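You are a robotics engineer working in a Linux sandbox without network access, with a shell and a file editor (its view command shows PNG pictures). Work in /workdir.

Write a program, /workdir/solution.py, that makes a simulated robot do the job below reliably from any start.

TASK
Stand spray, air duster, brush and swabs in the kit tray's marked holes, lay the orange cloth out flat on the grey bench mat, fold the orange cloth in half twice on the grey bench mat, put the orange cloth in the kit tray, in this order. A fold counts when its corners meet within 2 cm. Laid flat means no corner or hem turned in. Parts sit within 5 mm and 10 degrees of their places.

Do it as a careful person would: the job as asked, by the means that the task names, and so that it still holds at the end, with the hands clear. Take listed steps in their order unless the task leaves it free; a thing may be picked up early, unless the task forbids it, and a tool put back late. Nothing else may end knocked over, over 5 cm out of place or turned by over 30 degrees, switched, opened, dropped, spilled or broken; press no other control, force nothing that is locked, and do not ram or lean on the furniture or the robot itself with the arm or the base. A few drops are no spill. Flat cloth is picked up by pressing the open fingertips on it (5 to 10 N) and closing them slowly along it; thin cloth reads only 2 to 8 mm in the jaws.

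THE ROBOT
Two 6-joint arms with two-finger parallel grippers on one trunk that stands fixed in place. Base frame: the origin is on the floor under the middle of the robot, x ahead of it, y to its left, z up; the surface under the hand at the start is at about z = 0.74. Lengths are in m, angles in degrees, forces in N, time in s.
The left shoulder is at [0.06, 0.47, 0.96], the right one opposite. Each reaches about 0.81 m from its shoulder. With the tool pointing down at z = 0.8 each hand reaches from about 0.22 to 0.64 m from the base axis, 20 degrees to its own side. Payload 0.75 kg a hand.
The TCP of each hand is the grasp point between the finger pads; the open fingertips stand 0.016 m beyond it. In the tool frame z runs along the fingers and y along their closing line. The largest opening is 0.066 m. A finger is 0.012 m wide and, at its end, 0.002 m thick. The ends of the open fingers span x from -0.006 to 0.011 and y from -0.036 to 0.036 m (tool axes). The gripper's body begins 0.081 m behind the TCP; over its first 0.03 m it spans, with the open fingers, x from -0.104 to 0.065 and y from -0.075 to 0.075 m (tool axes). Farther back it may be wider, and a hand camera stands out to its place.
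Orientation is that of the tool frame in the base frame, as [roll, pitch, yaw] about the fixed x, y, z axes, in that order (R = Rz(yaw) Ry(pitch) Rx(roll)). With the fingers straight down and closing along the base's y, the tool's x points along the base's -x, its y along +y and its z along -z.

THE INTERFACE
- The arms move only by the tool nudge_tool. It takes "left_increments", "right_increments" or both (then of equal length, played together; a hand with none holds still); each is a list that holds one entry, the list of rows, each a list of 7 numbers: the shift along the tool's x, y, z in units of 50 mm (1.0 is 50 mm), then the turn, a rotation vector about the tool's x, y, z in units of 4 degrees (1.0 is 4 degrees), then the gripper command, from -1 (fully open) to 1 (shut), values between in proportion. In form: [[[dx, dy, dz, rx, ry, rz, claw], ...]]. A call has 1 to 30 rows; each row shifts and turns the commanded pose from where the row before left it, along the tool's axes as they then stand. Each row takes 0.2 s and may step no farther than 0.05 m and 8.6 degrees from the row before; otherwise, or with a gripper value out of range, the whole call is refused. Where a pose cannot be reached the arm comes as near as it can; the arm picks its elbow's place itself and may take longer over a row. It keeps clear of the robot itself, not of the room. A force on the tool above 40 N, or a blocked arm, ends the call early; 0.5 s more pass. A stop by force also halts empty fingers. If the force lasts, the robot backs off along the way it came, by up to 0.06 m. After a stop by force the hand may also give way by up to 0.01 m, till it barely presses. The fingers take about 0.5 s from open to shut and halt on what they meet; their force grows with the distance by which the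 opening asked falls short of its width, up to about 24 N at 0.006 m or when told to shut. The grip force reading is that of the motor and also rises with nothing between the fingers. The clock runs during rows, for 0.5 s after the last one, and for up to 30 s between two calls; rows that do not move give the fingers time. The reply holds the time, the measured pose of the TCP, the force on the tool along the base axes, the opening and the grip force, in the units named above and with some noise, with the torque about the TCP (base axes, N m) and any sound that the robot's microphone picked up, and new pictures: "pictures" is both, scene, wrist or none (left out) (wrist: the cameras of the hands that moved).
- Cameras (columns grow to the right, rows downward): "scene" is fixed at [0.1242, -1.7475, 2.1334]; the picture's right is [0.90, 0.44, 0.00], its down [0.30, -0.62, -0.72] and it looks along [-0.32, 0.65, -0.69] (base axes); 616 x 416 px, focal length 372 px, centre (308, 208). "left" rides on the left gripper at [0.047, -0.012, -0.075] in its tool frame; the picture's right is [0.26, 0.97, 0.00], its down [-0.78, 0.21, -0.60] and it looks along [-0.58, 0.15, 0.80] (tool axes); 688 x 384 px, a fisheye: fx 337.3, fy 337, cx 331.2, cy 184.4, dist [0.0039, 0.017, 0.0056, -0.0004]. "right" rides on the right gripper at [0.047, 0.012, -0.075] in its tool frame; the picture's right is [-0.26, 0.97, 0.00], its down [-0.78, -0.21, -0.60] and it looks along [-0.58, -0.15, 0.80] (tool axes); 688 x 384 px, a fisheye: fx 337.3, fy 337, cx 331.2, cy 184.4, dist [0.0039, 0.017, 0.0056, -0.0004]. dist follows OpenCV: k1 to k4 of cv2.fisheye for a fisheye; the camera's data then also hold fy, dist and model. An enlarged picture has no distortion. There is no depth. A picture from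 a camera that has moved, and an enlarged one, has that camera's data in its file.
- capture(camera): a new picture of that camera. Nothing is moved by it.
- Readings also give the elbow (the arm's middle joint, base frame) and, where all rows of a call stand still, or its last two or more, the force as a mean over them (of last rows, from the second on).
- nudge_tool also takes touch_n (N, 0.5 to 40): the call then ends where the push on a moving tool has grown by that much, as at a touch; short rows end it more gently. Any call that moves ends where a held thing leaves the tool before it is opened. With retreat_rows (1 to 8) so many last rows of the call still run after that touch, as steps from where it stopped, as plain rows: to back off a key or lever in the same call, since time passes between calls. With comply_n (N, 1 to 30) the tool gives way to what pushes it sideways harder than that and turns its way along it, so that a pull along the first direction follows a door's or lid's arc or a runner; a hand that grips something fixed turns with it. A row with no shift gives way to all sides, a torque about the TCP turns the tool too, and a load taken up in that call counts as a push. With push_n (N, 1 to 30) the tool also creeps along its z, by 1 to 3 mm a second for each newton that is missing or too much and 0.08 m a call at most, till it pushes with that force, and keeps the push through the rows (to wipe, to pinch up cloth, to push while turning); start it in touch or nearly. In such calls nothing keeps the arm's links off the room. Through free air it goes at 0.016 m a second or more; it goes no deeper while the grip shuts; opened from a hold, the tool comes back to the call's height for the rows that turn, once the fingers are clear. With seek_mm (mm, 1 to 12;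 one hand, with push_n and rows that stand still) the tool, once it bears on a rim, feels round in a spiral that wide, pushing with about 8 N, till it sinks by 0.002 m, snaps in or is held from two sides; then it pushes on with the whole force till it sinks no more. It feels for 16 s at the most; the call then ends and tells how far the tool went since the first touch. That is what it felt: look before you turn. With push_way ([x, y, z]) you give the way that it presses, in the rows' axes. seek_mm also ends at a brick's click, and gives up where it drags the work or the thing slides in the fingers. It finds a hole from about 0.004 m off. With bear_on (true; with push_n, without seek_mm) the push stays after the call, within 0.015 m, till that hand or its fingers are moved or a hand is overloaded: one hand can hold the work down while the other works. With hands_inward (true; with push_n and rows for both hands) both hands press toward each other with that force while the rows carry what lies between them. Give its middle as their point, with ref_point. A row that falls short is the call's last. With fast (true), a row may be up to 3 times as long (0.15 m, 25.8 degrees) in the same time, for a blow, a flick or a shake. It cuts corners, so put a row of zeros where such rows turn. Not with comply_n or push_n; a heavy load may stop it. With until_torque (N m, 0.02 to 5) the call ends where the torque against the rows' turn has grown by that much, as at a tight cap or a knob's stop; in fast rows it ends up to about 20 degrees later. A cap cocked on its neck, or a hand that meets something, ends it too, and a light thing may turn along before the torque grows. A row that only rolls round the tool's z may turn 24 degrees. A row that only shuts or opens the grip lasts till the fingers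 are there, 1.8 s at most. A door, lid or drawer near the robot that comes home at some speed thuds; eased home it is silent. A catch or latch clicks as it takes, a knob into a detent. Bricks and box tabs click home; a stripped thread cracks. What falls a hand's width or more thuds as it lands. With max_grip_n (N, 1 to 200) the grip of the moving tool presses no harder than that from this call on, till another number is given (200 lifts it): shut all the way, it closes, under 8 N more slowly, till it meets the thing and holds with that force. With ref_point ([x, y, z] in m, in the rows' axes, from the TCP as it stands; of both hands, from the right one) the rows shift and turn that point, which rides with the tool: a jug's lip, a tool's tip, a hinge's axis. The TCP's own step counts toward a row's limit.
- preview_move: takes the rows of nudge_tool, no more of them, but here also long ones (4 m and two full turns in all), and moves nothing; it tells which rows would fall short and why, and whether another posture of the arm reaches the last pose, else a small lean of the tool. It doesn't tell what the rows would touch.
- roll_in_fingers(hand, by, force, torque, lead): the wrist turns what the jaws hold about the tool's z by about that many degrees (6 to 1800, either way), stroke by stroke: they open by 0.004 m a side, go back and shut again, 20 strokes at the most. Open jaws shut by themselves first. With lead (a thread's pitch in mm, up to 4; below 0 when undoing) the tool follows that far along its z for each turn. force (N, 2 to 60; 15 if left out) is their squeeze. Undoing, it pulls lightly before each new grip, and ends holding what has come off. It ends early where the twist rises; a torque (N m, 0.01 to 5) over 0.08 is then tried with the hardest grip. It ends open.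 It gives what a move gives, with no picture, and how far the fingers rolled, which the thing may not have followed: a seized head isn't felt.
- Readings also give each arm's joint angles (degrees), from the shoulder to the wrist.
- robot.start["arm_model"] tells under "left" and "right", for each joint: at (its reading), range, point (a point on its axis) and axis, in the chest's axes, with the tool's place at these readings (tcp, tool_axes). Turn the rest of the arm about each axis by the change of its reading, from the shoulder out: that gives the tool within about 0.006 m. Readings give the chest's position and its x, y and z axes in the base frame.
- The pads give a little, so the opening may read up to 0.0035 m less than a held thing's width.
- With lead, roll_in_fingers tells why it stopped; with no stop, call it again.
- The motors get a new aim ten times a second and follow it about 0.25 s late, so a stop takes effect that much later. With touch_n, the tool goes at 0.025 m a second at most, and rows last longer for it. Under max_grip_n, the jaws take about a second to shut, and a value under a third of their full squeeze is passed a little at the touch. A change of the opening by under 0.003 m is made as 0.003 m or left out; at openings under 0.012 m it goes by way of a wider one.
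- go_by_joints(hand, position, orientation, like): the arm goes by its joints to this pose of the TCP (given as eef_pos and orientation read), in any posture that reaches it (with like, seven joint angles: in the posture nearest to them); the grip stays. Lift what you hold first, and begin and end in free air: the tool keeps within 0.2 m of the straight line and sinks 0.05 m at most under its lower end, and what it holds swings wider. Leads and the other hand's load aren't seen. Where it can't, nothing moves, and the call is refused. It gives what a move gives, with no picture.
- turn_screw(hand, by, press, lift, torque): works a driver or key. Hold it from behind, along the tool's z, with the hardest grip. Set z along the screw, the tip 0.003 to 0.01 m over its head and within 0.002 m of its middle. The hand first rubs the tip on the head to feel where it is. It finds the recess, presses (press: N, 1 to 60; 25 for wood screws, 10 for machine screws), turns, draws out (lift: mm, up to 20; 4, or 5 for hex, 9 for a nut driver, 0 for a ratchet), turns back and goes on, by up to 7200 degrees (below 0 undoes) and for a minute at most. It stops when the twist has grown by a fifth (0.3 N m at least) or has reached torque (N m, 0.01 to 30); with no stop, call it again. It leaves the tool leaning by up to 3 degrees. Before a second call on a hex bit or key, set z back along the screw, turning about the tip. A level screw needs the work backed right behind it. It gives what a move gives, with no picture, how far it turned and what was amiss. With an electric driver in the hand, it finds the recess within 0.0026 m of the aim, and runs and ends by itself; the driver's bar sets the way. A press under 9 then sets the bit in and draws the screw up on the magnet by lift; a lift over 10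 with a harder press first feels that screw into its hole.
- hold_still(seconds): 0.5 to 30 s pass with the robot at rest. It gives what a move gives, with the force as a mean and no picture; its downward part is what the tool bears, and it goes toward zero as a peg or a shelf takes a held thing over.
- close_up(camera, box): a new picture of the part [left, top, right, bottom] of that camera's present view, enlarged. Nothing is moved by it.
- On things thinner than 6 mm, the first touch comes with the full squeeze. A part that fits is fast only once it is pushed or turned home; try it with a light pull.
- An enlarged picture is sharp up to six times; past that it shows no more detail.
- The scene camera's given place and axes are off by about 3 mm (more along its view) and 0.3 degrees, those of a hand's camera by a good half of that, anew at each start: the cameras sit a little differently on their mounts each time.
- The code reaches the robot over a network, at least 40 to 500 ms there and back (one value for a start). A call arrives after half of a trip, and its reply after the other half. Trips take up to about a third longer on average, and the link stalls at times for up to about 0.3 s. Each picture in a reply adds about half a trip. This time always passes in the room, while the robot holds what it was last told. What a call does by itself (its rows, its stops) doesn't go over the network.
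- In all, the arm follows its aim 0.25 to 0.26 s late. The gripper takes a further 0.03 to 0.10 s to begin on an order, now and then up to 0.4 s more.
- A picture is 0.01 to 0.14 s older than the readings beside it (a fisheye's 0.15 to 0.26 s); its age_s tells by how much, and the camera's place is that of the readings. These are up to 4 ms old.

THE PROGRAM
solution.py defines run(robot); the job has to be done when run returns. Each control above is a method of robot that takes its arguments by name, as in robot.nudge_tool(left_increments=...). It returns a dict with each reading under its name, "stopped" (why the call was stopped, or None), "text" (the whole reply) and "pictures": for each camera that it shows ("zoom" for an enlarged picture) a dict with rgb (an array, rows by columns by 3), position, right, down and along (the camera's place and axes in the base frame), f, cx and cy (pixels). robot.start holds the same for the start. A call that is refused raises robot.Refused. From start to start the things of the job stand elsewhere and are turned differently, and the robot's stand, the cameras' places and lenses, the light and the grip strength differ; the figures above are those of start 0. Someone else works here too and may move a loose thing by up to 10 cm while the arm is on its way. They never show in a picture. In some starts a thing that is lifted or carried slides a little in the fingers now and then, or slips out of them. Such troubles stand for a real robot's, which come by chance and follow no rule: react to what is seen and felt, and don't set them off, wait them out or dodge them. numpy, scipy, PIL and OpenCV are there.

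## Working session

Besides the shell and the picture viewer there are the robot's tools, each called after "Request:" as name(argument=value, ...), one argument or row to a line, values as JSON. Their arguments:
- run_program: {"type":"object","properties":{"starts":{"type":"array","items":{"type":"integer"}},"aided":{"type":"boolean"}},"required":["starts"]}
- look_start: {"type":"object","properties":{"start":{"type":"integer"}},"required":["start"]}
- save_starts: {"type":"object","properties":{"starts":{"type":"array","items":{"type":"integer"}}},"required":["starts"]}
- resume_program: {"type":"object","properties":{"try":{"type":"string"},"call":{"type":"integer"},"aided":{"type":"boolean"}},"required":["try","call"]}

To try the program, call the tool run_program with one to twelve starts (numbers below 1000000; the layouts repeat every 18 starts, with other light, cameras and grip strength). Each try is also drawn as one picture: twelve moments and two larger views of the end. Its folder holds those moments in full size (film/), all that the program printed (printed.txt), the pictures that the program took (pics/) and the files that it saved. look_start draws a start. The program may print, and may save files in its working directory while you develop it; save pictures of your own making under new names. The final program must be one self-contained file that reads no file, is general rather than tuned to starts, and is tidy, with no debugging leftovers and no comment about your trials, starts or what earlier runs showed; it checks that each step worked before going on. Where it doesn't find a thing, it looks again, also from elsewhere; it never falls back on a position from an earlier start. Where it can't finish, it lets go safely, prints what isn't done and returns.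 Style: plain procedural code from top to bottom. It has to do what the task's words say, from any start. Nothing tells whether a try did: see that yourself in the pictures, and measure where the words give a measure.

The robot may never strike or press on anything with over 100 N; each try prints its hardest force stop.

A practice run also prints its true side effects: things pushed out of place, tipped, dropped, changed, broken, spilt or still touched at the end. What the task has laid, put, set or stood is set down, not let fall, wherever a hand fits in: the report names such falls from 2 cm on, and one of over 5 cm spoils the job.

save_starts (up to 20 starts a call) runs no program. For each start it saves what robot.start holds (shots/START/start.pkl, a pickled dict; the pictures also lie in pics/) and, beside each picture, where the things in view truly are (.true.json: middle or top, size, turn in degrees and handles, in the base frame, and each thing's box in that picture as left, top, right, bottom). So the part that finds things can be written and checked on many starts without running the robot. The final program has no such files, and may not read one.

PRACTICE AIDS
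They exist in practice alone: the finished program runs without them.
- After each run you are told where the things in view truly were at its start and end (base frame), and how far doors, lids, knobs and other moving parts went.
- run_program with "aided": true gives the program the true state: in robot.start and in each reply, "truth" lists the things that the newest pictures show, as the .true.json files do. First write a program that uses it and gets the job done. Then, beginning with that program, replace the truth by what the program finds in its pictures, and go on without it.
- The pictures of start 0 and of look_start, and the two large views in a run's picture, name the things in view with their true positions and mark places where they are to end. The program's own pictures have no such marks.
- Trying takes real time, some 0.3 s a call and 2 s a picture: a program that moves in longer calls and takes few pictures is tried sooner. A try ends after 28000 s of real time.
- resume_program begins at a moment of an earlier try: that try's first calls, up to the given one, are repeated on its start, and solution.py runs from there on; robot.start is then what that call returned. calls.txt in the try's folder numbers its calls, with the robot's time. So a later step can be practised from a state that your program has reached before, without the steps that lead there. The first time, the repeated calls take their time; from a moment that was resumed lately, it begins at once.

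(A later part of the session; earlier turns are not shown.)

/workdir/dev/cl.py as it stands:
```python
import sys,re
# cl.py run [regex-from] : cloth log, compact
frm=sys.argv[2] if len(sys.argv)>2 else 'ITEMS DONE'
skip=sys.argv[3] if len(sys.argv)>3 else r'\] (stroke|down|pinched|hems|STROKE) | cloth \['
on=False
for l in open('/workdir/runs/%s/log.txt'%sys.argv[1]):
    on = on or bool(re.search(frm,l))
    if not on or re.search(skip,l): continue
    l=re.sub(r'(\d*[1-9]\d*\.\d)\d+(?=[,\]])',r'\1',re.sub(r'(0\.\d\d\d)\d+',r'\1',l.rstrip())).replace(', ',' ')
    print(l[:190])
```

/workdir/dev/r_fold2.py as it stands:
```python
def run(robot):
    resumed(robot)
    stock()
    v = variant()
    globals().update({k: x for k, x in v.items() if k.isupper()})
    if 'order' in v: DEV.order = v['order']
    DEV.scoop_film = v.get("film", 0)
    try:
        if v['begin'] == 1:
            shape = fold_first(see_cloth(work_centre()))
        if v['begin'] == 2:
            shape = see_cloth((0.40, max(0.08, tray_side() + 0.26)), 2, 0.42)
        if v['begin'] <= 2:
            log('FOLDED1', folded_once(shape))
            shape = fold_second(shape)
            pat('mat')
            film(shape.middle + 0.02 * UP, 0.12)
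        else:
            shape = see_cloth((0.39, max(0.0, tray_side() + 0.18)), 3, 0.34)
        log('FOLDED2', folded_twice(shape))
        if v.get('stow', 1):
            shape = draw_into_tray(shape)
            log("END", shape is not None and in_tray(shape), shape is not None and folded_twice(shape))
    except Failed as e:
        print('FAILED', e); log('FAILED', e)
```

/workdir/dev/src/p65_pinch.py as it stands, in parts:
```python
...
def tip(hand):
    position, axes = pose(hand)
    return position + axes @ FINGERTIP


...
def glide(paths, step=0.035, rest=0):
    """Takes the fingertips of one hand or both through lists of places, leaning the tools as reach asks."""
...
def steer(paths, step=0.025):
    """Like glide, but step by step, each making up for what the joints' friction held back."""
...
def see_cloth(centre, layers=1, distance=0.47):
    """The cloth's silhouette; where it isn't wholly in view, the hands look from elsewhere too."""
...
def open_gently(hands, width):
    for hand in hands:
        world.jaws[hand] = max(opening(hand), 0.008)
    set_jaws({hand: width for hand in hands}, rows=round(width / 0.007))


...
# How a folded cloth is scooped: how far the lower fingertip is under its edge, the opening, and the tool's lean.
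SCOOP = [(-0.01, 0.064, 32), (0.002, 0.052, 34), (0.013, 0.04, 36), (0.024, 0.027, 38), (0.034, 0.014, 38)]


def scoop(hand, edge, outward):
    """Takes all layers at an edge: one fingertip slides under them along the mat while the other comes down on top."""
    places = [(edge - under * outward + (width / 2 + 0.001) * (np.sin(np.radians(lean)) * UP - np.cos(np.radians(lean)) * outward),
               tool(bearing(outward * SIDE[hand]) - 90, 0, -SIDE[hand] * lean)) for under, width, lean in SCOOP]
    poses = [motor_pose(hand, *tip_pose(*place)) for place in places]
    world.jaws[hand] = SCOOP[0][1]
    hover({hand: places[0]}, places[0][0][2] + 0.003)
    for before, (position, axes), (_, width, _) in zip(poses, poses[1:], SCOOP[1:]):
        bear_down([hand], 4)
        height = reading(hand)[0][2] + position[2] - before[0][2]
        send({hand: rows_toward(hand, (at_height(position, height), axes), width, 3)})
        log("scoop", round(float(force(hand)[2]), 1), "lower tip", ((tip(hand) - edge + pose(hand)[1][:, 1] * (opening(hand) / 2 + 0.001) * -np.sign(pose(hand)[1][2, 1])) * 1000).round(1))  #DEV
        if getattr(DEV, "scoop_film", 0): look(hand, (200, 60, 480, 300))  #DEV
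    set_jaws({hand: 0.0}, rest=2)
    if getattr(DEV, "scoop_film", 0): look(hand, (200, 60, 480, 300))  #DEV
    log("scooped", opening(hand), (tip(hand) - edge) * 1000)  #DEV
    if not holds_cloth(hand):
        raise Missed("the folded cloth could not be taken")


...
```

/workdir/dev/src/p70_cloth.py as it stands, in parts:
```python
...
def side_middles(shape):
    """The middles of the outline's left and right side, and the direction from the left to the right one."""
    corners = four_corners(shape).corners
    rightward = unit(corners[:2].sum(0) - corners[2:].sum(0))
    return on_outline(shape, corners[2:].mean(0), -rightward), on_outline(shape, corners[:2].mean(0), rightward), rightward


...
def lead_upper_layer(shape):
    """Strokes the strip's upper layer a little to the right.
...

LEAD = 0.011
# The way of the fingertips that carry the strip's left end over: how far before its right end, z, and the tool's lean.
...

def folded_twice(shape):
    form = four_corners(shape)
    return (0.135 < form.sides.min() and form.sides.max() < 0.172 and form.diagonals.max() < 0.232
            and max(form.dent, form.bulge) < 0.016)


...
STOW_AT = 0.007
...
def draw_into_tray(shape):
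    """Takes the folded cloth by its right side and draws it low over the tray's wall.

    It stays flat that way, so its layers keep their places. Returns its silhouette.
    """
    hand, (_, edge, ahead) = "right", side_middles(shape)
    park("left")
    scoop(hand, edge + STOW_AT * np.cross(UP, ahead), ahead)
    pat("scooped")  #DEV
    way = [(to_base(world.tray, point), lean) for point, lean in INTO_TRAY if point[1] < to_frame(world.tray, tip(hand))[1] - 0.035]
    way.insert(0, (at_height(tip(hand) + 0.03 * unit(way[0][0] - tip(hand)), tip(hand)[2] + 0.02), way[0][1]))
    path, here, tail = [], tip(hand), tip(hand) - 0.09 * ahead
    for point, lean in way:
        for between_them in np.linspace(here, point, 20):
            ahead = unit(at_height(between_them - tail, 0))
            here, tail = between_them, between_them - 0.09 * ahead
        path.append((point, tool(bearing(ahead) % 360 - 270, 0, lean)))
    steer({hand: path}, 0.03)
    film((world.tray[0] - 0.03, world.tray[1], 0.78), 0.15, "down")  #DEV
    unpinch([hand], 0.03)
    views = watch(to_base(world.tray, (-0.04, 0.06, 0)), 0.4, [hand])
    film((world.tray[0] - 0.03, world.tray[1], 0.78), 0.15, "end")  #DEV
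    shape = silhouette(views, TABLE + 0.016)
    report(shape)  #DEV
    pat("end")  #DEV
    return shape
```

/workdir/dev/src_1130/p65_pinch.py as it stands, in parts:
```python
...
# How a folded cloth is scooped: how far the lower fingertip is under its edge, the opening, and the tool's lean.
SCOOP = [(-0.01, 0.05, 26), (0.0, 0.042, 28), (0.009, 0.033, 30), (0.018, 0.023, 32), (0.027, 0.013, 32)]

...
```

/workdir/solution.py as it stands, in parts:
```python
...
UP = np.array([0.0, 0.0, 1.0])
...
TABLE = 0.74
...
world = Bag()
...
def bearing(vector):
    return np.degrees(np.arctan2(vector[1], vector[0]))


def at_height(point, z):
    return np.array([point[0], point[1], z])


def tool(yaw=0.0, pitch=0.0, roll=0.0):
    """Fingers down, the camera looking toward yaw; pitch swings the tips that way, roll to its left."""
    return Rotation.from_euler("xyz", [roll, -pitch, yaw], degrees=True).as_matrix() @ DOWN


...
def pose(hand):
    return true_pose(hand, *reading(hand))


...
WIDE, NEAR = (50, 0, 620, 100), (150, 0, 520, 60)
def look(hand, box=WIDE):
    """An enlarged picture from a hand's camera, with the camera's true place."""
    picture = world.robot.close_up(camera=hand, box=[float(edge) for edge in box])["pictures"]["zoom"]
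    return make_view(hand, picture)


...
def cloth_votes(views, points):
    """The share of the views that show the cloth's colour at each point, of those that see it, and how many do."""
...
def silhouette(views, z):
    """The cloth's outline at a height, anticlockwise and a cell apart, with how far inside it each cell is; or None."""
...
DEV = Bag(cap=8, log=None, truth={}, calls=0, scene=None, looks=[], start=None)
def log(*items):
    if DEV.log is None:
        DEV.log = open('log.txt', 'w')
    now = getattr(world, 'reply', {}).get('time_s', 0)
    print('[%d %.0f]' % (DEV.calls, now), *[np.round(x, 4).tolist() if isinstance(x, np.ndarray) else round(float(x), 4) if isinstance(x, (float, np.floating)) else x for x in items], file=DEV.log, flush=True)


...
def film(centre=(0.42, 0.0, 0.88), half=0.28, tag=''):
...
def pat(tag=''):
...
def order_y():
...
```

```bash
cd /workdir; for r in 089 090; do python3 dev/cl.py ${r}_start1 ends '\] (down|pinched|hems|STROKE) | cloth \[|TRUE' | cut -c1-200; done; cat dev/looks.py; python3 dev/looks.py 5 330 089_start1 6-200; cp pics/m.png pics/m1.png; python3 dev/looks.py 5 330 090_start1 6-200; python3 -c "
import cv2,numpy as np
cv2.imwrite('/workdir/pics/m.png',np.vstack([cv2.imread('/workdir/pics/m1.png'),cv2.imread('/workdir/pics/m.png')]))"
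```

```text
[5 455] SEEN cover 0.52 mid [394 78] sides [151 315 157 314] diag [351 350] bends [78 78 73 78] dent 0 bulge 6 turn 0
[5 455] FOLDED1 True
[5 455] STRIP upper-lower right [0 -1 6] left [1 -1 5] ORDER [1 2 3 0]
[5 455] STRIP upper-lower right [0 -1 6] left [1 -1 5] ORDER [1 2 3 0]
[5 455] ends [0.392 0.238 0.74] [0.393 -0.082 0.74]
[10 465] scoop 8.3 lower tip [1.9 0.8 0.9]
[12 466] scoop 6.8 lower tip [4.1 -11.8 0.8]
[14 468] scoop 10.9 lower tip [1.4 -21.0 0.9]
[16 469] scoop 14.5 lower tip [-2.7 -36.5 0.9]
[19 472] scooped 0.004 [-1.4 -44.1 5.7]
[19 472] PAT scooped K [459 74 746] x [10 10 -9 -11] y [-153 -154 154 153] z [3 9 8 3] SPREAD 309 0.48 0.766 tips [[391 194 746] [319 -301 1018]]
[21 474] PAT steer K [456 74 749] x [13 13 -13 -14] y [-153 -154 153 154] z [3 9 15 9] SPREAD 310 0.47 0.78 tips [[387 185 764] [319 -301 1018]]
[23 476] PAT steer K [461 52 782] x [7 7 -7 -7] y [-131 -132 130 134] z [3 9 82 72] SPREAD 266 0.41 0.827 tips [[393 148 810] [319 -301 1018]]
[26 479] PAT steer K [467 -2 788] x [2 2 -1 -3] y [-77 -78 77 78] z [3 9 98 83] SPREAD 157 0.34 0.847 tips [[393 82 830] [319 -301 1018]]
[29 482] PAT steer K [467 -34 779] x [2 2 -1 -3] y [-45 -46 44 47] z [3 9 79 64] SPREAD 93 0.3 0.832 tips [[394 18 815] [319 -301 1018]]
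[31 484] PAT steer K [467 -60 765] x [2 2 -2 -2] y [-20 -21 15 25] z [3 9 49 38] SPREAD 46 0.28 0.804 tips [[394 -30 785] [319 -301 1018]]
[32 485] PAT steer K [468 -69 759] x [1 1 -2 0] y [-10 -11 4 18] z [3 9 35 28] SPREAD 29 0.27 0.796 tips [[395 -51 765] [319 -301 1018]]
[34 497] PAT opened K [468 -71 754] x [1 1 -1 0] y [-8 -9 -1 18] z [3 8 21 23] SPREAD 28 0.27 0.797 tips [[395 -52 764] [318 -301 1019]]
[38 501] SEEN cover 0.27 mid [396 -1] sides [158 155 157 149] diag [224 214] bends [73 53 64 68] dent 0 bulge 8 turn 0
[38 501] PAT mat K [469 -74 754] x [0 0 1 0] y [-6 -7 -2 14] z [3 8 22 22] SPREAD 21 0.27 0.797 tips [[374 95 967] [371 -104 974]]
[39 501] FOLDED2 True
[5 455] SEEN cover 0.52 mid [394 78] sides [151 315 157 314] diag [351 350] bends [78 78 73 78] dent 0 bulge 6 turn 0
[5 455] FOLDED1 True
[5 455] STRIP upper-lower right [0 -1 6] left [1 -1 5] ORDER [1 2 3 0]
[5 455] STRIP upper-lower right [0 -1 6] left [1 -1 5] ORDER [1 2 3 0]
[5 455] ends [0.392 0.238 0.74] [0.393 -0.082 0.74]
[10 465] scoop 12.6 lower tip [2.0 -1.1 0.9]
[12 466] scoop 11.2 lower tip [3.5 -10.7 1.1]
[14 468] scoop 10.2 lower tip [5.5 -14.9 0.8]
[16 469] scoop 12.2 lower tip [-4.8 -38.5 1.0]
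[19 476] scooped 0.006 [-5.4 -47.1 4.5]
[19 476] PAT scooped K [460 77 746] x [9 9 -7 -10] y [-156 -157 157 157] z [3 9 8 3] SPREAD 314 0.49 0.77 tips [[387 191 745] [319 -300 1018]]
[21 478] PAT steer K [460 76 751] x [9 9 -7 -11] y [-155 -156 156 155] z [3 9 18 14] SPREAD 313 0.48 0.799 tips [[391 187 766] [318 -300 1018]]
[23 481] PAT steer K [451 62 773] x [18 18 -16 -19] y [-141 -142 142 141] z [3 9 63 58] SPREAD 286 0.42 0.841 tips [[393 148 809] [318 -300 1018]]
[26 484] PAT steer K [461 24 788] x [8 8 -6 -10] y [-103 -104 104 103] z [3 9 91 87] SPREAD 208 0.33 0.861 tips [[393 83 830] [318 -300 1018]]
[29 487] PAT steer K [465 -14 784] x [4 4 -2 -5] y [-65 -66 67 65] z [3 9 84 79] SPREAD 133 0.29 0.845 tips [[393 18 814] [318 -300 1018]]
[31 490] PAT steer K [469 -55 776] x [0 0 5 -5] y [-25 -26 24 26] z [3 9 70 62] SPREAD 52 0.27 0.816 tips [[393 -30 785] [318 -301 1018]]
[32 491] PAT steer K [468 -69 769] x [1 1 4 -6] y [-10 -11 8 14] z [3 9 54 49] SPREAD 26 0.26 0.796 tips [[395 -51 764] [318 -301 1018]]
[34 498] PAT opened K [469 -78 756] x [0 0 3 -2] y [-2 -3 -6 10] z [3 8 30 25] SPREAD 17 0.27 0.789 tips [[394 -51 759] [318 -301 1019]]
[38 502] SEEN cover 0.28 mid [398 -11] sides [166 161 157 145] diag [224 220] bends [69 74 60 63] dent 0 bulge 11 turn 0
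[38 502] PAT mat K [472 -81 754] x [-3 -3 4 1] y [1 -1 -9 8] z [3 8 21 22] SPREAD 17 0.28 0.776 tips [[374 94 967] [372 -103 975]]
[39 502] FOLDED2 True
# looks.py run cols size calls...   montage of saved looks
import sys, glob, pickle, cv2, numpy as np
cols,size=int(sys.argv[1]),int(sys.argv[2]); ims=[]; run=None
for a in sys.argv[3:]:
    if 'start' in a: run=a; continue
    fs=sorted(glob.glob('/workdir/runs/%s/looks/*.pkl'%run))
    if '-' in a:
        lo,hi=a.split(':')[0].split('-'); cam=a.split(':')[1] if ':' in a else ''
        fs=[f for f in fs if int(lo)<=int(f.split('/')[-1][:4])<=int(hi) and cam in f.split('/')[-1]]
    else: fs=[f for f in fs if int(f.split('/')[-1][:4])==int(a)]
    for f in fs:
        d=pickle.load(open(f,'rb')); im=cv2.imdecode(d['png'],1)
        if im.shape[1]>im.shape[0]:
            c=(im.shape[1]-im.shape[0])//2; im=im[:,c:c+im.shape[0]]
        im=cv2.resize(im,(size,size),interpolation=cv2.INTER_AREA)
        cv2.putText(im,'%s %s %s'%(run.split('start')[1],f.split('/')[-1][:6],d.get('tag','')),(4,16),0,0.5,(0,255,255),1,cv2.LINE_AA); ims.append(im)
ims+=[np.zeros_like(ims[0])]*(-len(ims)%cols)
cv2.imwrite('/workdir/pics/m.png',np.vstack([np.hstack(ims[i:i+cols]) for i in range(0,len(ims),cols)]))
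```

View /workdir/pics/m.png

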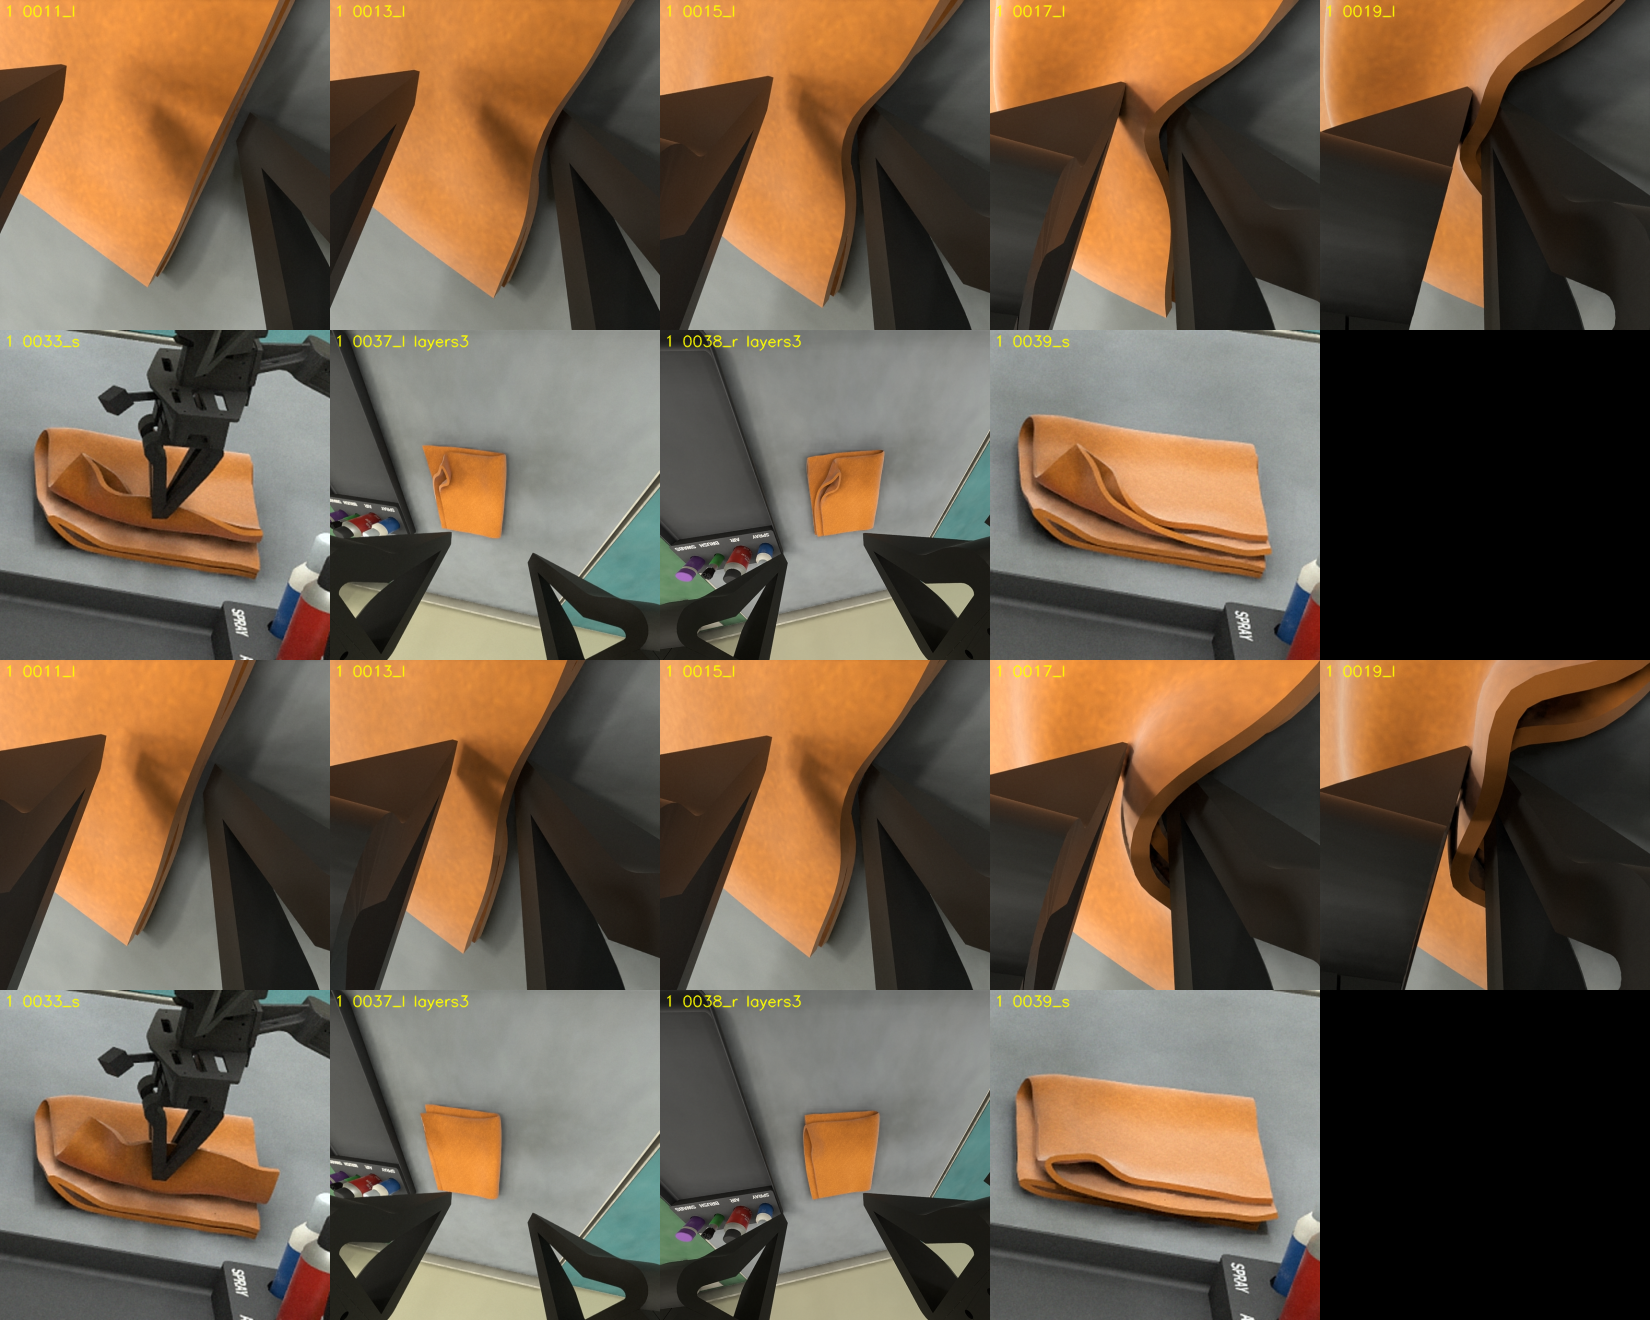

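```bash
cd /workdir
python3 - <<'E'
p='/workdir/dev/src/p70_cloth.py'
s=open(p).read()
a=s.index('LEAD = 0.011'); b=s.index('def folded_twice')
s=s[:a]+'''def flap_length():
    """How far the end of the strip stands up beyond the left hand's fingertips, as the right hand's camera sees it."""
    axes, beside = pose("left")[1], np.outer((-1, 1), np.arange(0.02, 0.031, 0.002)).reshape(-1, 1)
    points = tip("left") - np.arange(-0.02, 0.06, 0.001)[:, None, None] * axes[:, 2] + beside * axes[:, 0]
    lengths = 0.001 * (cloth_votes([look("right", WIDE)], points)[0] > 0.5).sum(0) - 0.02
    log("flap", lengths * 1000)  #DEV
    return lengths.mean()


LEAD = 0.004
# The way of the fingertips that carry the strip's left end over: how far before its right end, z, and the
# tool's lean. On the way down, the length of the flap is added.
UP_AND_OVER = [(0.27, 0.77, 30), (0.23, 0.81, 22), (0.165, 0.83, 15)]
DOWN_AGAIN = [(0.075, 0.815, 10), (0.027, 0.785, 5), (0.005, 0.765, 0)]
OFF = [(0.01, 0.775, 0), (-0.008, 0.82, 0)]


def fold_second(shape):
    """Folds the strip's left half over the right one. Returns the square's silhouette."""
    def along(way, more=0.0):
        return {"left": [(at_height(end - (before + more) * rightward, z), tool(bearing(-rightward) - 90, 0, -lean))
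                         for before, z, lean in way]}

    order_y()  #DEV
    if LEAD:
        lead_upper_layer(shape)
        shape = see_cloth(shape.middle, 2, 0.42)
    order_y()  #DEV
    start, end, rightward = side_middles(shape)
    log("ends", start, end)  #DEV
    glide({"right": [(at_height(end + 0.14 * rightward, 0.95), tool(bearing(-rightward), 48))]}, 0.045)
    scoop("left", start, -rightward)
    pat("scooped")  #DEV
    steer(along(UP_AND_OVER), 0.03)
    steer(along(DOWN_AGAIN, np.clip(flap_length(), 0.012, 0.045)), 0.03)
    film(end + [0, 0.06, 0.04], 0.13)  #DEV
    open_gently(["left"], 0.03)
    pat("opened")  #DEV
    glide(along(OFF), 0.015)
    pat("off")  #DEV
    film(end + [0, 0.06, 0.04], 0.13)  #DEV
    corner, axes = end - 0.04 * np.cross(UP, rightward), tool(bearing(-rightward) - 180)
    world.jaws["left"] = 0.045
    glide({"left": [(at_height(corner - 0.075 * rightward, z), axes) for z in (0.83, SWEEP + 0.006)]}, 0.03)
    steer({"left": [(at_height(corner - before * rightward, SWEEP), axes) for before in (0.06, 0.0)]}, 0.02)
    return see_cloth(end - 0.08 * rightward, 3, 0.34)


SWEEP = TABLE + 0.03


'''+s[b:]
open(p,'w').write(s)
p='/workdir/dev/src/p65_pinch.py'
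s=open(p).read()
s=s.replace("SCOOP = [(-0.01, 0.064, 32), (0.002, 0.052, 34), (0.013, 0.04, 36), (0.024, 0.027, 38), (0.034, 0.014, 38)]",
"SCOOP = [(-0.01, 0.05, 26), (0.0, 0.042, 28), (0.009, 0.033, 30), (0.018, 0.023, 32), (0.027, 0.013, 32)]")
open(p,'w').write(s)
E
cat > dev/queue.txt <<'E'
dict(begin=2, stow=0, film=1)
dict(begin=2, stow=0, film=1, SCOOP=[(-0.008, 0.04, 20), (0.003, 0.03, 24), (0.012, 0.021, 30), (0.02, 0.02, 35), (0.028, 0.013, 35)])
E
python3 dev/build.py solution.py dev/r_fold2.py
```

```text
(no output)
```

Request:
resume_program(
  try="080_start1",
  call=332,
  aided=true,
)

```text
start 1: the program ran to its end; ended at 530 s after 63 calls; force stops 0; side effects: none; picture: runs/091_start1/film.png
truly, at the start (base frame, m): screen spray bottle middle [0.314, 0.157, 0.795], turned 107.0 degrees; air duster can middle [0.245, 0.18, 0.802], turned -127.0 degrees; keyboard brush middle [0.448, 0.263, 0.788], turned -86.0 degrees; swab tube middle [0.531, 0.11, 0.783], turned 111.0 degrees; orange cloth middle [0.376, -0.032, 0.763], its own corners [[0.288, 0.024, 0.752], [0.365, -0.059, 0.742], [0.334, -0.094, 0.794], [0.448, 0.08, 0.743]], 27% lying open; grey bench mat top [0.484, -0.048, 0.74], turned -90.0 degrees; kit tray top [0.315, -0.29, 0.744], turned -90.0 degrees; kit tray middle [0.355, -0.29, 0.757], turned -90.0 degrees
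truly, at the end (base frame, m): screen spray bottle middle [0.473, -0.213, 0.799], turned 85.0 degrees; air duster can middle [0.472, -0.268, 0.806], turned -171.0 degrees; keyboard brush middle [0.472, -0.322, 0.792], turned 93.0 degrees; swab tube middle [0.472, -0.37, 0.787], turned -18.0 degrees; orange cloth middle [0.394, -0.017, 0.752], its own corners [[0.466, -0.083, 0.762], [0.468, -0.083, 0.743], [0.467, -0.091, 0.747], [0.466, -0.098, 0.76]], 27% lying open; grey bench mat top [0.484, -0.048, 0.74], turned -90.0 degrees; kit tray top [0.315, -0.29, 0.744], turned -90.0 degrees; kit tray middle [0.355, -0.29, 0.757], turned -90.0 degrees
```

Request:
resume_program(
  try="080_start1",
  call=332,
  aided=true,
)

```text
start 1: the program ran to its end; ended at 528 s after 65 calls; force stops 0; side effects: none; picture: runs/092_start1/film.png
truly, at the start (base frame, m): screen spray bottle middle [0.314, 0.157, 0.795], turned 107.0 degrees; air duster can middle [0.245, 0.18, 0.802], turned -127.0 degrees; keyboard brush middle [0.448, 0.263, 0.788], turned -86.0 degrees; swab tube middle [0.531, 0.11, 0.783], turned 111.0 degrees; orange cloth middle [0.376, -0.032, 0.763], its own corners [[0.288, 0.024, 0.752], [0.365, -0.059, 0.742], [0.334, -0.094, 0.794], [0.448, 0.08, 0.743]], 27% lying open; grey bench mat top [0.484, -0.048, 0.74], turned -90.0 degrees; kit tray top [0.315, -0.29, 0.744], turned -90.0 degrees; kit tray middle [0.355, -0.29, 0.757], turned -90.0 degrees
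truly, at the end (base frame, m): screen spray bottle middle [0.473, -0.213, 0.799], turned 85.0 degrees; air duster can middle [0.472, -0.268, 0.806], turned -171.0 degrees; keyboard brush middle [0.472, -0.322, 0.792], turned 93.0 degrees; swab tube middle [0.472, -0.37, 0.787], turned -18.0 degrees; orange cloth middle [0.393, -0.015, 0.752], its own corners [[0.461, -0.084, 0.765], [0.468, -0.083, 0.743], [0.466, -0.092, 0.747], [0.459, -0.1, 0.761]], 26% lying open; grey bench mat top [0.484, -0.048, 0.74], turned -90.0 degrees; kit tray top [0.315, -0.29, 0.744], turned -90.0 degrees; kit tray middle [0.355, -0.29, 0.757], turned -90.0 degrees
```

```bash
cd /workdir; for r in 091 092; do python3 dev/cl.py ${r}_start1 STRIP '\] (down|pinched|hems|STROKE|stroke) | cloth \[|TRUE' | cut -c1-160; done; python3 dev/looks.py 6 280 091_start1 17-200 092_start1 17-200
```

```text
[5 455] STRIP upper-lower right [0 -1 6] left [1 -1 5] ORDER [1 2 3 0]
[20 475] SEEN cover 0.52 mid [393 75] sides [150 318 154 314] diag [348 353] bends [78 73 68 70] dent 0 bulge 6 turn 0
[20 475] STRIP upper-lower right [-2 -8 4] left [2 -5 5] ORDER [1 2 3 0]
[20 475] ends [0.392 0.236 0.74] [0.391 -0.085 0.74]
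[25 486] scoop 8.6 lower tip [1.4 2.1 0.6]
[27 487] scoop 9.6 lower tip [3.7 -7.8 0.7]
[29 489] scoop 3.3 lower tip [2.0 -19.9 1.0]
[31 490] scoop 6.6 lower tip [0.2 -25.0 0.8]
[34 497] scooped 0.007 [0.620 -31.4 4.5]
[34 497] PAT scooped K [463 73 745] x [5 3 -2 -6] y [-152 -160 154 158] z [3 7 8 3] SPREAD 319 0.48 0.764 tips [[393 205 745] [388 -226 946]]
[36 499] PAT steer K [452 70 748] x [17 15 -13 -18] y [-150 -158 152 156] z [3 7 14 10] SPREAD 315 0.46 0.779 tips [[384 180 766] [388 -226 945]]
[38 501] PAT steer K [452 57 776] x [16 14 -13 -17] y [-137 -145 138 143] z [3 7 68 64] SPREAD 289 0.41 0.828 tips [[394 145 811] [388 -226 945]]
[41 505] PAT steer K [466 0 786] x [3 1 1 -4] y [-80 -88 82 85] z [3 7 92 84] SPREAD 173 0.33 0.846 tips [[391 80 829] [388 -226 945]]
[42 505] flap [13.0 12.0 12.0 12.0 12.0 12.0 16.0 16.0 17.0 17.0 17.0 17.0]
[45 508] PAT steer K [466 -38 780] x [3 1 0 -5] y [-41 -49 43 47] z [3 7 78 70] SPREAD 96 0.29 0.831 tips [[391 5 814] [388 -226 945]]
[47 510] PAT steer K [464 -70 766] x [5 3 -1 -7] y [-9 -17 9 17] z [3 7 51 45] SPREAD 35 0.26 0.802 tips [[391 -44 785] [388 -226 945]]
[48 511] PAT steer K [466 -81 762] x [3 1 -1 -4] y [2 -6 -3 7] z [3 7 42 37] SPREAD 14 0.24 0.796 tips [[394 -66 769] [388 -226 945]]
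[50 513] PAT opened K [467 -84 757] x [2 0 0 -3] y [4 -4 -7 6] z [3 7 30 27] SPREAD 13 0.25 0.797 tips [[394 -66 767] [388 -226 945]]
[51 515] PAT off K [467 -85 753] x [2 0 1 -3] y [5 -3 -9 6] z [3 7 20 22] SPREAD 15 0.25 0.797 tips [[389 -84 788] [388 -226 945]]
[54 520] PAT steer K [466 -85 753] x [3 1 -1 -2] y [6 -2 -10 6] z [3 7 20 22] SPREAD 16 0.26 0.798 tips [[351 -24 766] [388 -226 945]]
[58 525] PAT steer K [468 -85 753] x [1 0 -1 -1] y [6 -2 -9 6] z [3 7 20 22] SPREAD 15 0.27 0.771 tips [[352 -84 770] [388 -226 945]]
[61 530] SEEN cover 0.27 mid [395 -15] sides [152 161 157 154] diag [224 216] bends [49 71 60 66] dent 0 bulge 8 turn 0
[61 530] PAT mat K [468 -85 753] x [1 0 -1 -1] y [6 -2 -9 6] z [3 7 20 22] SPREAD 15 0.27 0.771 tips [[372 91 966] [371 -105 976]]
[62 530] FOLDED2 True
[5 455] STRIP upper-lower right [0 -1 6] left [1 -1 5] ORDER [1 2 3 0]
[20 475] SEEN cover 0.52 mid [393 75] sides [150 318 154 315] diag [348 355] bends [77 75 66 70] dent 1 bulge 6 turn 0
[20 475] STRIP upper-lower right [-3 -8 4] left [2 -5 5] ORDER [1 2 3 0]
[20 475] ends [0.393 0.236 0.74] [0.391 -0.084 0.74]
[26 486] scoop 13.6 lower tip [0.8 0.9 0.6]
[28 488] scoop 3.7 lower tip [5.8 -13.2 0.9]
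[30 490] scoop 2.2 lower tip [4.7 -17.6 1.1]
[33 492] scoop 8.2 lower tip [2.0 -22.7 1.0]
[36 495] scooped 0.004 [2.4 -31.7 7.0]
[36 495] PAT scooped K [465 74 745] x [3 0 0 -3] y [-153 -161 155 160] z [3 7 8 3] SPREAD 321 0.49 0.764 tips [[396 205 747] [388 -226 946]]
[38 498] PAT steer K [449 70 746] x [20 17 -17 -19] y [-149 -157 151 156] z [3 7 9 3] SPREAD 314 0.46 0.78 tips [[382 180 763] [388 -225 946]]
[40 500] PAT steer K [444 56 769] x [25 22 -22 -25] y [-136 -144 137 143] z [3 7 61 46] SPREAD 290 0.41 0.827 tips [[394 145 809] [388 -225 945]]
[43 503] PAT steer K [464 10 786] x [5 2 -3 -4] y [-89 -97 93 94] z [3 7 90 84] SPREAD 191 0.33 0.847 tips [[392 80 829] [388 -225 945]]
[44 503] flap [15.0 16.0 15.0 15.0 15.0 15.0 19.0 19.0 19.0 19.0 20.0 20.0]
[47 506] PAT steer K [465 -31 781] x [4 1 -2 -4] y [-48 -56 51 53] z [3 7 81 74] SPREAD 109 0.29 0.832 tips [[391 7 815] [388 -226 945]]
[49 508] PAT steer K [465 -65 770] x [4 1 -1 -4] y [-14 -22 15 21] z [3 7 56 52] SPREAD 44 0.26 0.801 tips [[392 -41 784] [388 -226 945]]
[50 509] PAT steer K [464 -77 765] x [5 2 -2 -5] y [-2 -10 0 12] z [3 7 44 46] SPREAD 24 0.25 0.795 tips [[392 -62 766] [388 -226 945]]
[52 511] PAT opened K [465 -82 758] x [3 1 -1 -3] y [3 -5 -5 7] z [3 7 33 30] SPREAD 12 0.26 0.796 tips [[393 -62 765] [388 -226 945]]
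[53 513] PAT off K [465 -86 754] x [3 2 -1 -4] y [6 -2 -10 5] z [3 7 21 23] SPREAD 16 0.26 0.791 tips [[388 -83 788] [388 -226 945]]
[56 518] PAT steer K [464 -86 754] x [5 3 -4 -4] y [7 -2 -11 6] z [3 7 21 24] SPREAD 19 0.26 0.769 tips [[351 -21 766] [388 -226 945]]
[60 522] PAT steer K [464 -86 754] x [4 3 -4 -3] y [7 -2 -10 6] z [3 7 21 25] SPREAD 19 0.26 0.77 tips [[352 -88 782] [388 -226 945]]
[63 527] SEEN cover 0.27 mid [393 -12] sides [156 162 159 149] diag [225 217] bends [73 74 60 66] dent 2 bulge 7 turn -3
[63 527] PAT mat K [464 -86 754] x [4 3 -4 -3] y [7 -2 -10 6] z [3 7 21 25] SPREAD 19 0.26 0.77 tips [[371 92 967] [371 -105 976]]
[64 527] FOLDED2 True
```

View /workdir/pics/m.png

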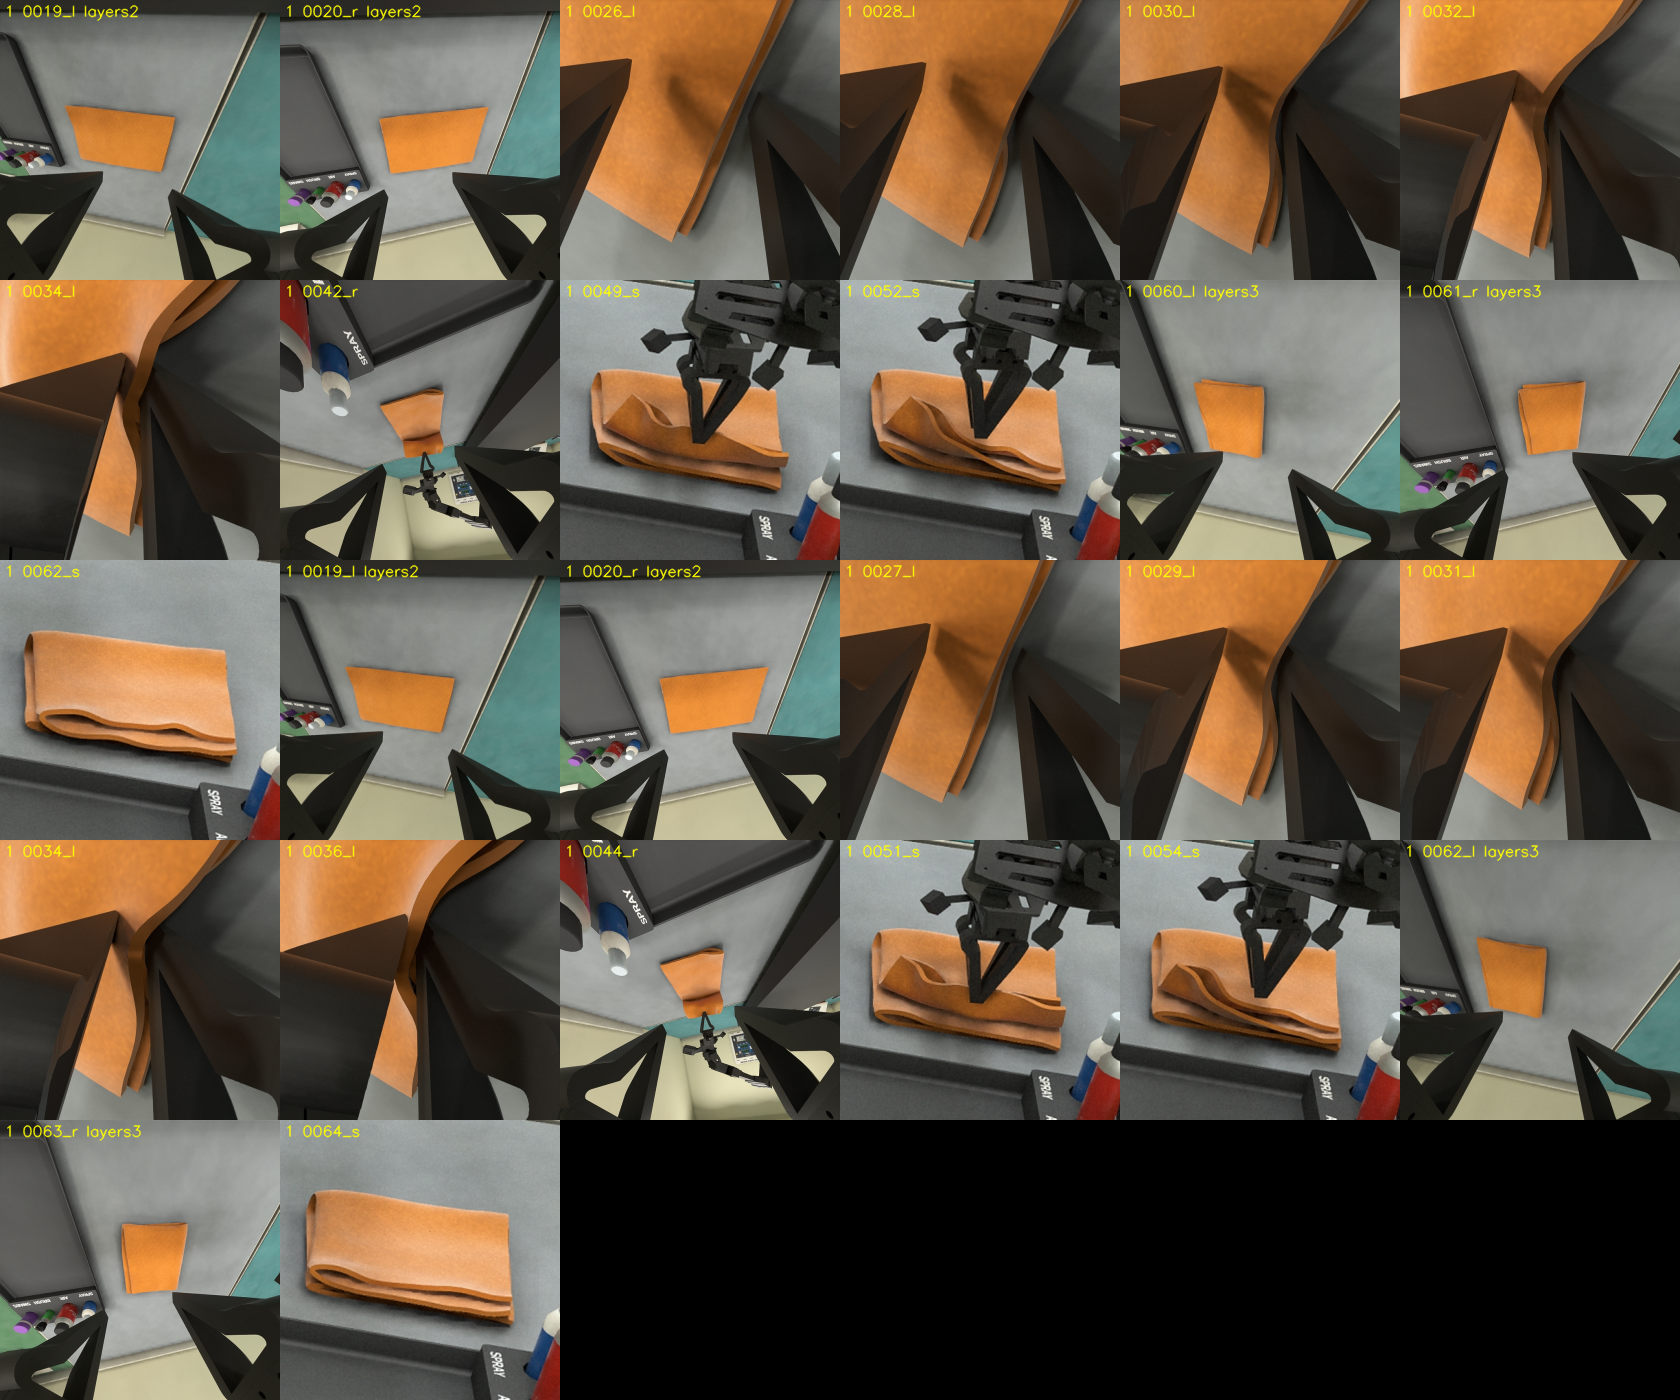

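```bash
cd /workdir
python3 - <<'E'
p='/workdir/dev/src/p70_cloth.py'
s=open(p).read()
s=s.replace("LEAD = 0.004","LEAD = 0.008")
s=s.replace("UP_AND_OVER = [(0.27, 0.77, 30), (0.23, 0.81, 22), (0.165, 0.83, 15)]","UP_AND_OVER = [(0.277, 0.78, 30), (0.24, 0.815, 22), (0.165, 0.835, 15)]")
s=s.replace('''    scoop("left", start, -rightward)
''','''    scoop("left", start, -rightward, SCOOP)
    end = end + np.cross(UP, rightward) * ((tip("left") - start) @ np.cross(UP, rightward))
''')
s=s.replace("scoop(hand, edge + STOW_AT * np.cross(UP, ahead), ahead)","scoop(hand, edge + STOW_AT * np.cross(UP, ahead), ahead, DEEP_SCOOP)")
open(p,'w').write(s)
p='/workdir/dev/src/p65_pinch.py'
s=open(p).read()
s=s.replace("def scoop(hand, edge, outward):","def scoop(hand, edge, outward, steps):").replace("for under, width, lean in SCOOP]","for under, width, lean in steps]").replace("SCOOP[0][1]","steps[0][1]").replace("SCOOP[1:]","steps[1:]")
s=s.replace("(0.027, 0.013, 32)]\n","(0.027, 0.013, 32)]\nDEEP_SCOOP = [(-0.01, 0.058, 19), (0.002, 0.046, 23), (0.013, 0.036, 29), (0.023, 0.027, 36), (0.033, 0.015, 38)]\n")
open(p,'w').write(s)
E
cat > dev/queue.txt <<'E'
dict(begin=2, film=1)
E
python3 dev/build.py solution.py dev/r_fold2.py
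```

```text
(no output)
```

Request:
resume_program(
  try="080_start1",
  call=332,
  aided=true,
)

```text
start 1: the program ran to its end; ended at 577 s after 101 calls; force stops 0; side effects: none; picture: runs/093_start1/film.png
truly, at the start (base frame, m): screen spray bottle middle [0.314, 0.157, 0.795], turned 107.0 degrees; air duster can middle [0.245, 0.18, 0.802], turned -127.0 degrees; keyboard brush middle [0.448, 0.263, 0.788], turned -86.0 degrees; swab tube middle [0.531, 0.11, 0.783], turned 111.0 degrees; orange cloth middle [0.376, -0.032, 0.763], its own corners [[0.288, 0.024, 0.752], [0.365, -0.059, 0.742], [0.334, -0.094, 0.794], [0.448, 0.08, 0.743]], 27% lying open; grey bench mat top [0.484, -0.048, 0.74], turned -90.0 degrees; kit tray top [0.315, -0.29, 0.744], turned -90.0 degrees; kit tray middle [0.355, -0.29, 0.757], turned -90.0 degrees
truly, at the end (base frame, m): screen spray bottle middle [0.473, -0.213, 0.799], turned 85.0 degrees; air duster can middle [0.472, -0.268, 0.806], turned -171.0 degrees; keyboard brush middle [0.472, -0.322, 0.792], turned 93.0 degrees; swab tube middle [0.472, -0.37, 0.787], turned -18.0 degrees; orange cloth middle [0.317, -0.288, 0.758], its own corners [[0.379, -0.37, 0.765], [0.378, -0.353, 0.747], [0.374, -0.373, 0.747], [0.376, -0.385, 0.758]], 27% lying open; grey bench mat top [0.484, -0.048, 0.74], turned -90.0 degrees; kit tray top [0.315, -0.29, 0.744], turned -90.0 degrees; kit tray middle [0.355, -0.29, 0.757], turned -90.0 degrees; key cap middle [0.275, -0.527, 0.757], turned 0.0 degrees; key cap middle [0.315, -0.527, 0.757], turned -90.0 degrees; key cap middle [0.355, -0.527, 0.757], turned -90.0 degrees; key cap middle [0.395, -0.527, 0.757], turned -90.0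 degrees; key cap middle [0.275, -0.565, 0.757], turned -90.0 degrees; key cap middle [0.315, -0.565, 0.757], turned -90.0 degrees; key cap middle [0.355, -0.565, 0.757], turned 0.0 degrees; key cap middle [0.435, -0.527, 0.757], turned -90.0 degrees
```

```bash
cd /workdir; for r in 093; do python3 dev/cl.py ${r}_start1 STRIP '\] (down|pinched|hems|STROKE|stroke) | cloth \[|TRUE' | cut -c1-160; done; python3 dev/looks.py 5 300 093_start1 56-200
```

```text
[5 455] STRIP upper-lower right [0 -1 6] left [1 -1 5] ORDER [1 2 3 0]
[17 473] SEEN cover 0.52 mid [393 72] sides [154 316 156 317] diag [349 356] bends [85 71 65 82] dent 1 bulge 5 turn -1
[17 473] STRIP upper-lower right [-3 -11 3] left [3 -9 5] ORDER [1 2 3 0]
[17 473] ends [0.394 0.232 0.74] [0.389 -0.088 0.74]
[22 483] scoop 8.0 lower tip [1.7 0.6 0.6]
[24 485] scoop 9.5 lower tip [3.1 -7.5 0.7]
[26 486] scoop 5.7 lower tip [1.9 -17.6 0.8]
[28 488] scoop 4.9 lower tip [-1.7 -27.3 1.1]
[31 494] scooped 0.006 [-0.448 -34.1 5.2]
[31 494] PAT scooped K [462 70 745] x [7 4 -2 -9] y [-150 -161 152 158] z [3 6 7 3] SPREAD 319 0.49 0.76 tips [[394 198 745] [385 -230 946]]
[33 497] PAT steer K [459 70 753] x [10 7 -6 -10] y [-149 -160 152 158] z [3 6 22 20] SPREAD 318 0.48 0.791 tips [[390 188 775] [385 -229 946]]
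[35 499] PAT steer K [459 55 778] x [10 7 -7 -11] y [-135 -146 137 143] z [3 6 72 73] SPREAD 289 0.43 0.831 tips [[395 151 814] [385 -230 946]]
[38 502] PAT steer K [466 1 789] x [3 0 0 -3] y [-80 -92 86 86] z [3 6 97 91] SPREAD 178 0.34 0.85 tips [[392 76 834] [385 -230 946]]
[39 502] flap [14.0 14.0 14.0 14.0 13.0 13.0 15.0 15.0 16.0 16.0 16.0 16.0]
[42 506] PAT steer K [465 -41 780] x [4 1 -1 -4] y [-38 -49 42 45] z [3 6 80 72] SPREAD 94 0.3 0.831 tips [[390 0 815] [385 -230 946]]
[44 508] PAT steer K [464 -71 767] x [5 2 -2 -5] y [-8 -19 10 17] z [3 6 53 47] SPREAD 36 0.27 0.801 tips [[391 -47 785] [385 -229 946]]
[45 509] PAT steer K [464 -81 760] x [5 2 -3 -5] y [2 -9 -1 8] z [3 6 38 35] SPREAD 19 0.27 0.793 tips [[391 -66 765] [385 -229 945]]
[47 516] PAT opened K [464 -84 756] x [5 2 -1 -5] y [5 -6 -5 6] z [3 6 27 28] SPREAD 14 0.27 0.794 tips [[390 -68 760] [386 -230 945]]
[48 517] PAT off K [465 -85 754] x [4 1 -1 -5] y [5 -7 -6 7] z [3 6 22 23] SPREAD 15 0.27 0.795 tips [[386 -89 791] [386 -230 945]]
[51 523] PAT steer K [465 -85 754] x [4 1 -1 -5] y [5 -7 -6 7] z [3 6 22 23] SPREAD 15 0.27 0.795 tips [[349 -27 767] [386 -230 945]]
[55 527] PAT steer K [466 -86 754] x [3 0 0 -3] y [7 -5 -6 5] z [3 6 21 24] SPREAD 13 0.27 0.771 tips [[346 -90 766] [386 -230 945]]
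[58 532] SEEN cover 0.27 mid [393 -14] sides [156 159 159 153] diag [227 217] bends [62 73 59 71] dent 0 bulge 6 turn 0
[58 532] PAT mat K [466 -86 754] x [3 0 0 -3] y [7 -5 -6 5] z [3 6 21 24] SPREAD 13 0.27 0.771 tips [[370 88 966] [370 -109 975]]
[59 532] FOLDED2 True
[65 542] scoop 1.1 lower tip [2.1 4.3 -1.1]
[68 544] scoop 11.5 lower tip [2.3 12.6 -1.6]
[70 546] scoop 1.6 lower tip [1.5 23.7 -0.9]
[73 549] scoop 10.8 lower tip [1.5 29.4 -1.0]
[76 551] scooped 0.015 [1.3 37.5 5.3]
[76 551] PAT scooped K [458 -87 758] x [6 0 0 -6] y [7 -5 -10 7] z [3 8 20 40] SPREAD 17 0.25 0.78 tips [[319 300 1018] [400 -61 745]]
[79 554] PAT steer K [433 -114 766] x [5 -1 -4 -1] y [7 -5 -10 7] z [3 17 35 47] SPREAD 19 0.25 0.791 tips [[318 301 1018] [378 -82 759]]
[83 558] PAT steer K [355 -190 825] x [-3 -8 -4 16] y [-2 -6 -7 15] z [58 77 98 108] SPREAD 32 0.21 0.851 tips [[318 301 1018] [321 -138 822]]
[87 563] PAT steer K [375 -259 832] x [1 -4 -3 6] y [7 -10 -11 14] z [60 84 107 117] SPREAD 25 0.21 0.859 tips [[318 301 1018] [323 -228 830]]
[90 566] PAT steer K [374 -328 821] x [-3 -6 2 7] y [0 -12 -5 17] z [47 71 100 105] SPREAD 31 0.21 0.849 tips [[318 301 1018] [322 -298 821]]
[92 568] PAT steer K [378 -353 797] x [0 -3 0 4] y [5 -10 -8 13] z [23 47 76 81] SPREAD 24 0.23 0.824 tips [[318 301 1019] [322 -328 796]]
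[94 570] PAT steer K [374 -360 772] x [5 -3 -3 1] y [10 -9 -8 7] z [7 19 48 52] SPREAD 20 0.24 0.793 tips [[318 301 1019] [322 -330 763]]
[100 576] SEEN cover 0.28 mid [321 -286] sides [149 178 159 157] diag [231 223] bends [71 68 66 59] dent 1 bulge 7 turn -6
[100 576] PAT end K [379 -367 754] x [1 -3 -1 2] y [17 -3 -15 0] z [7 7 18 25] SPREAD 32 0.27 0.777 tips [[318 301 1019] [272 -333 1032]]
[100 576] END True False
```

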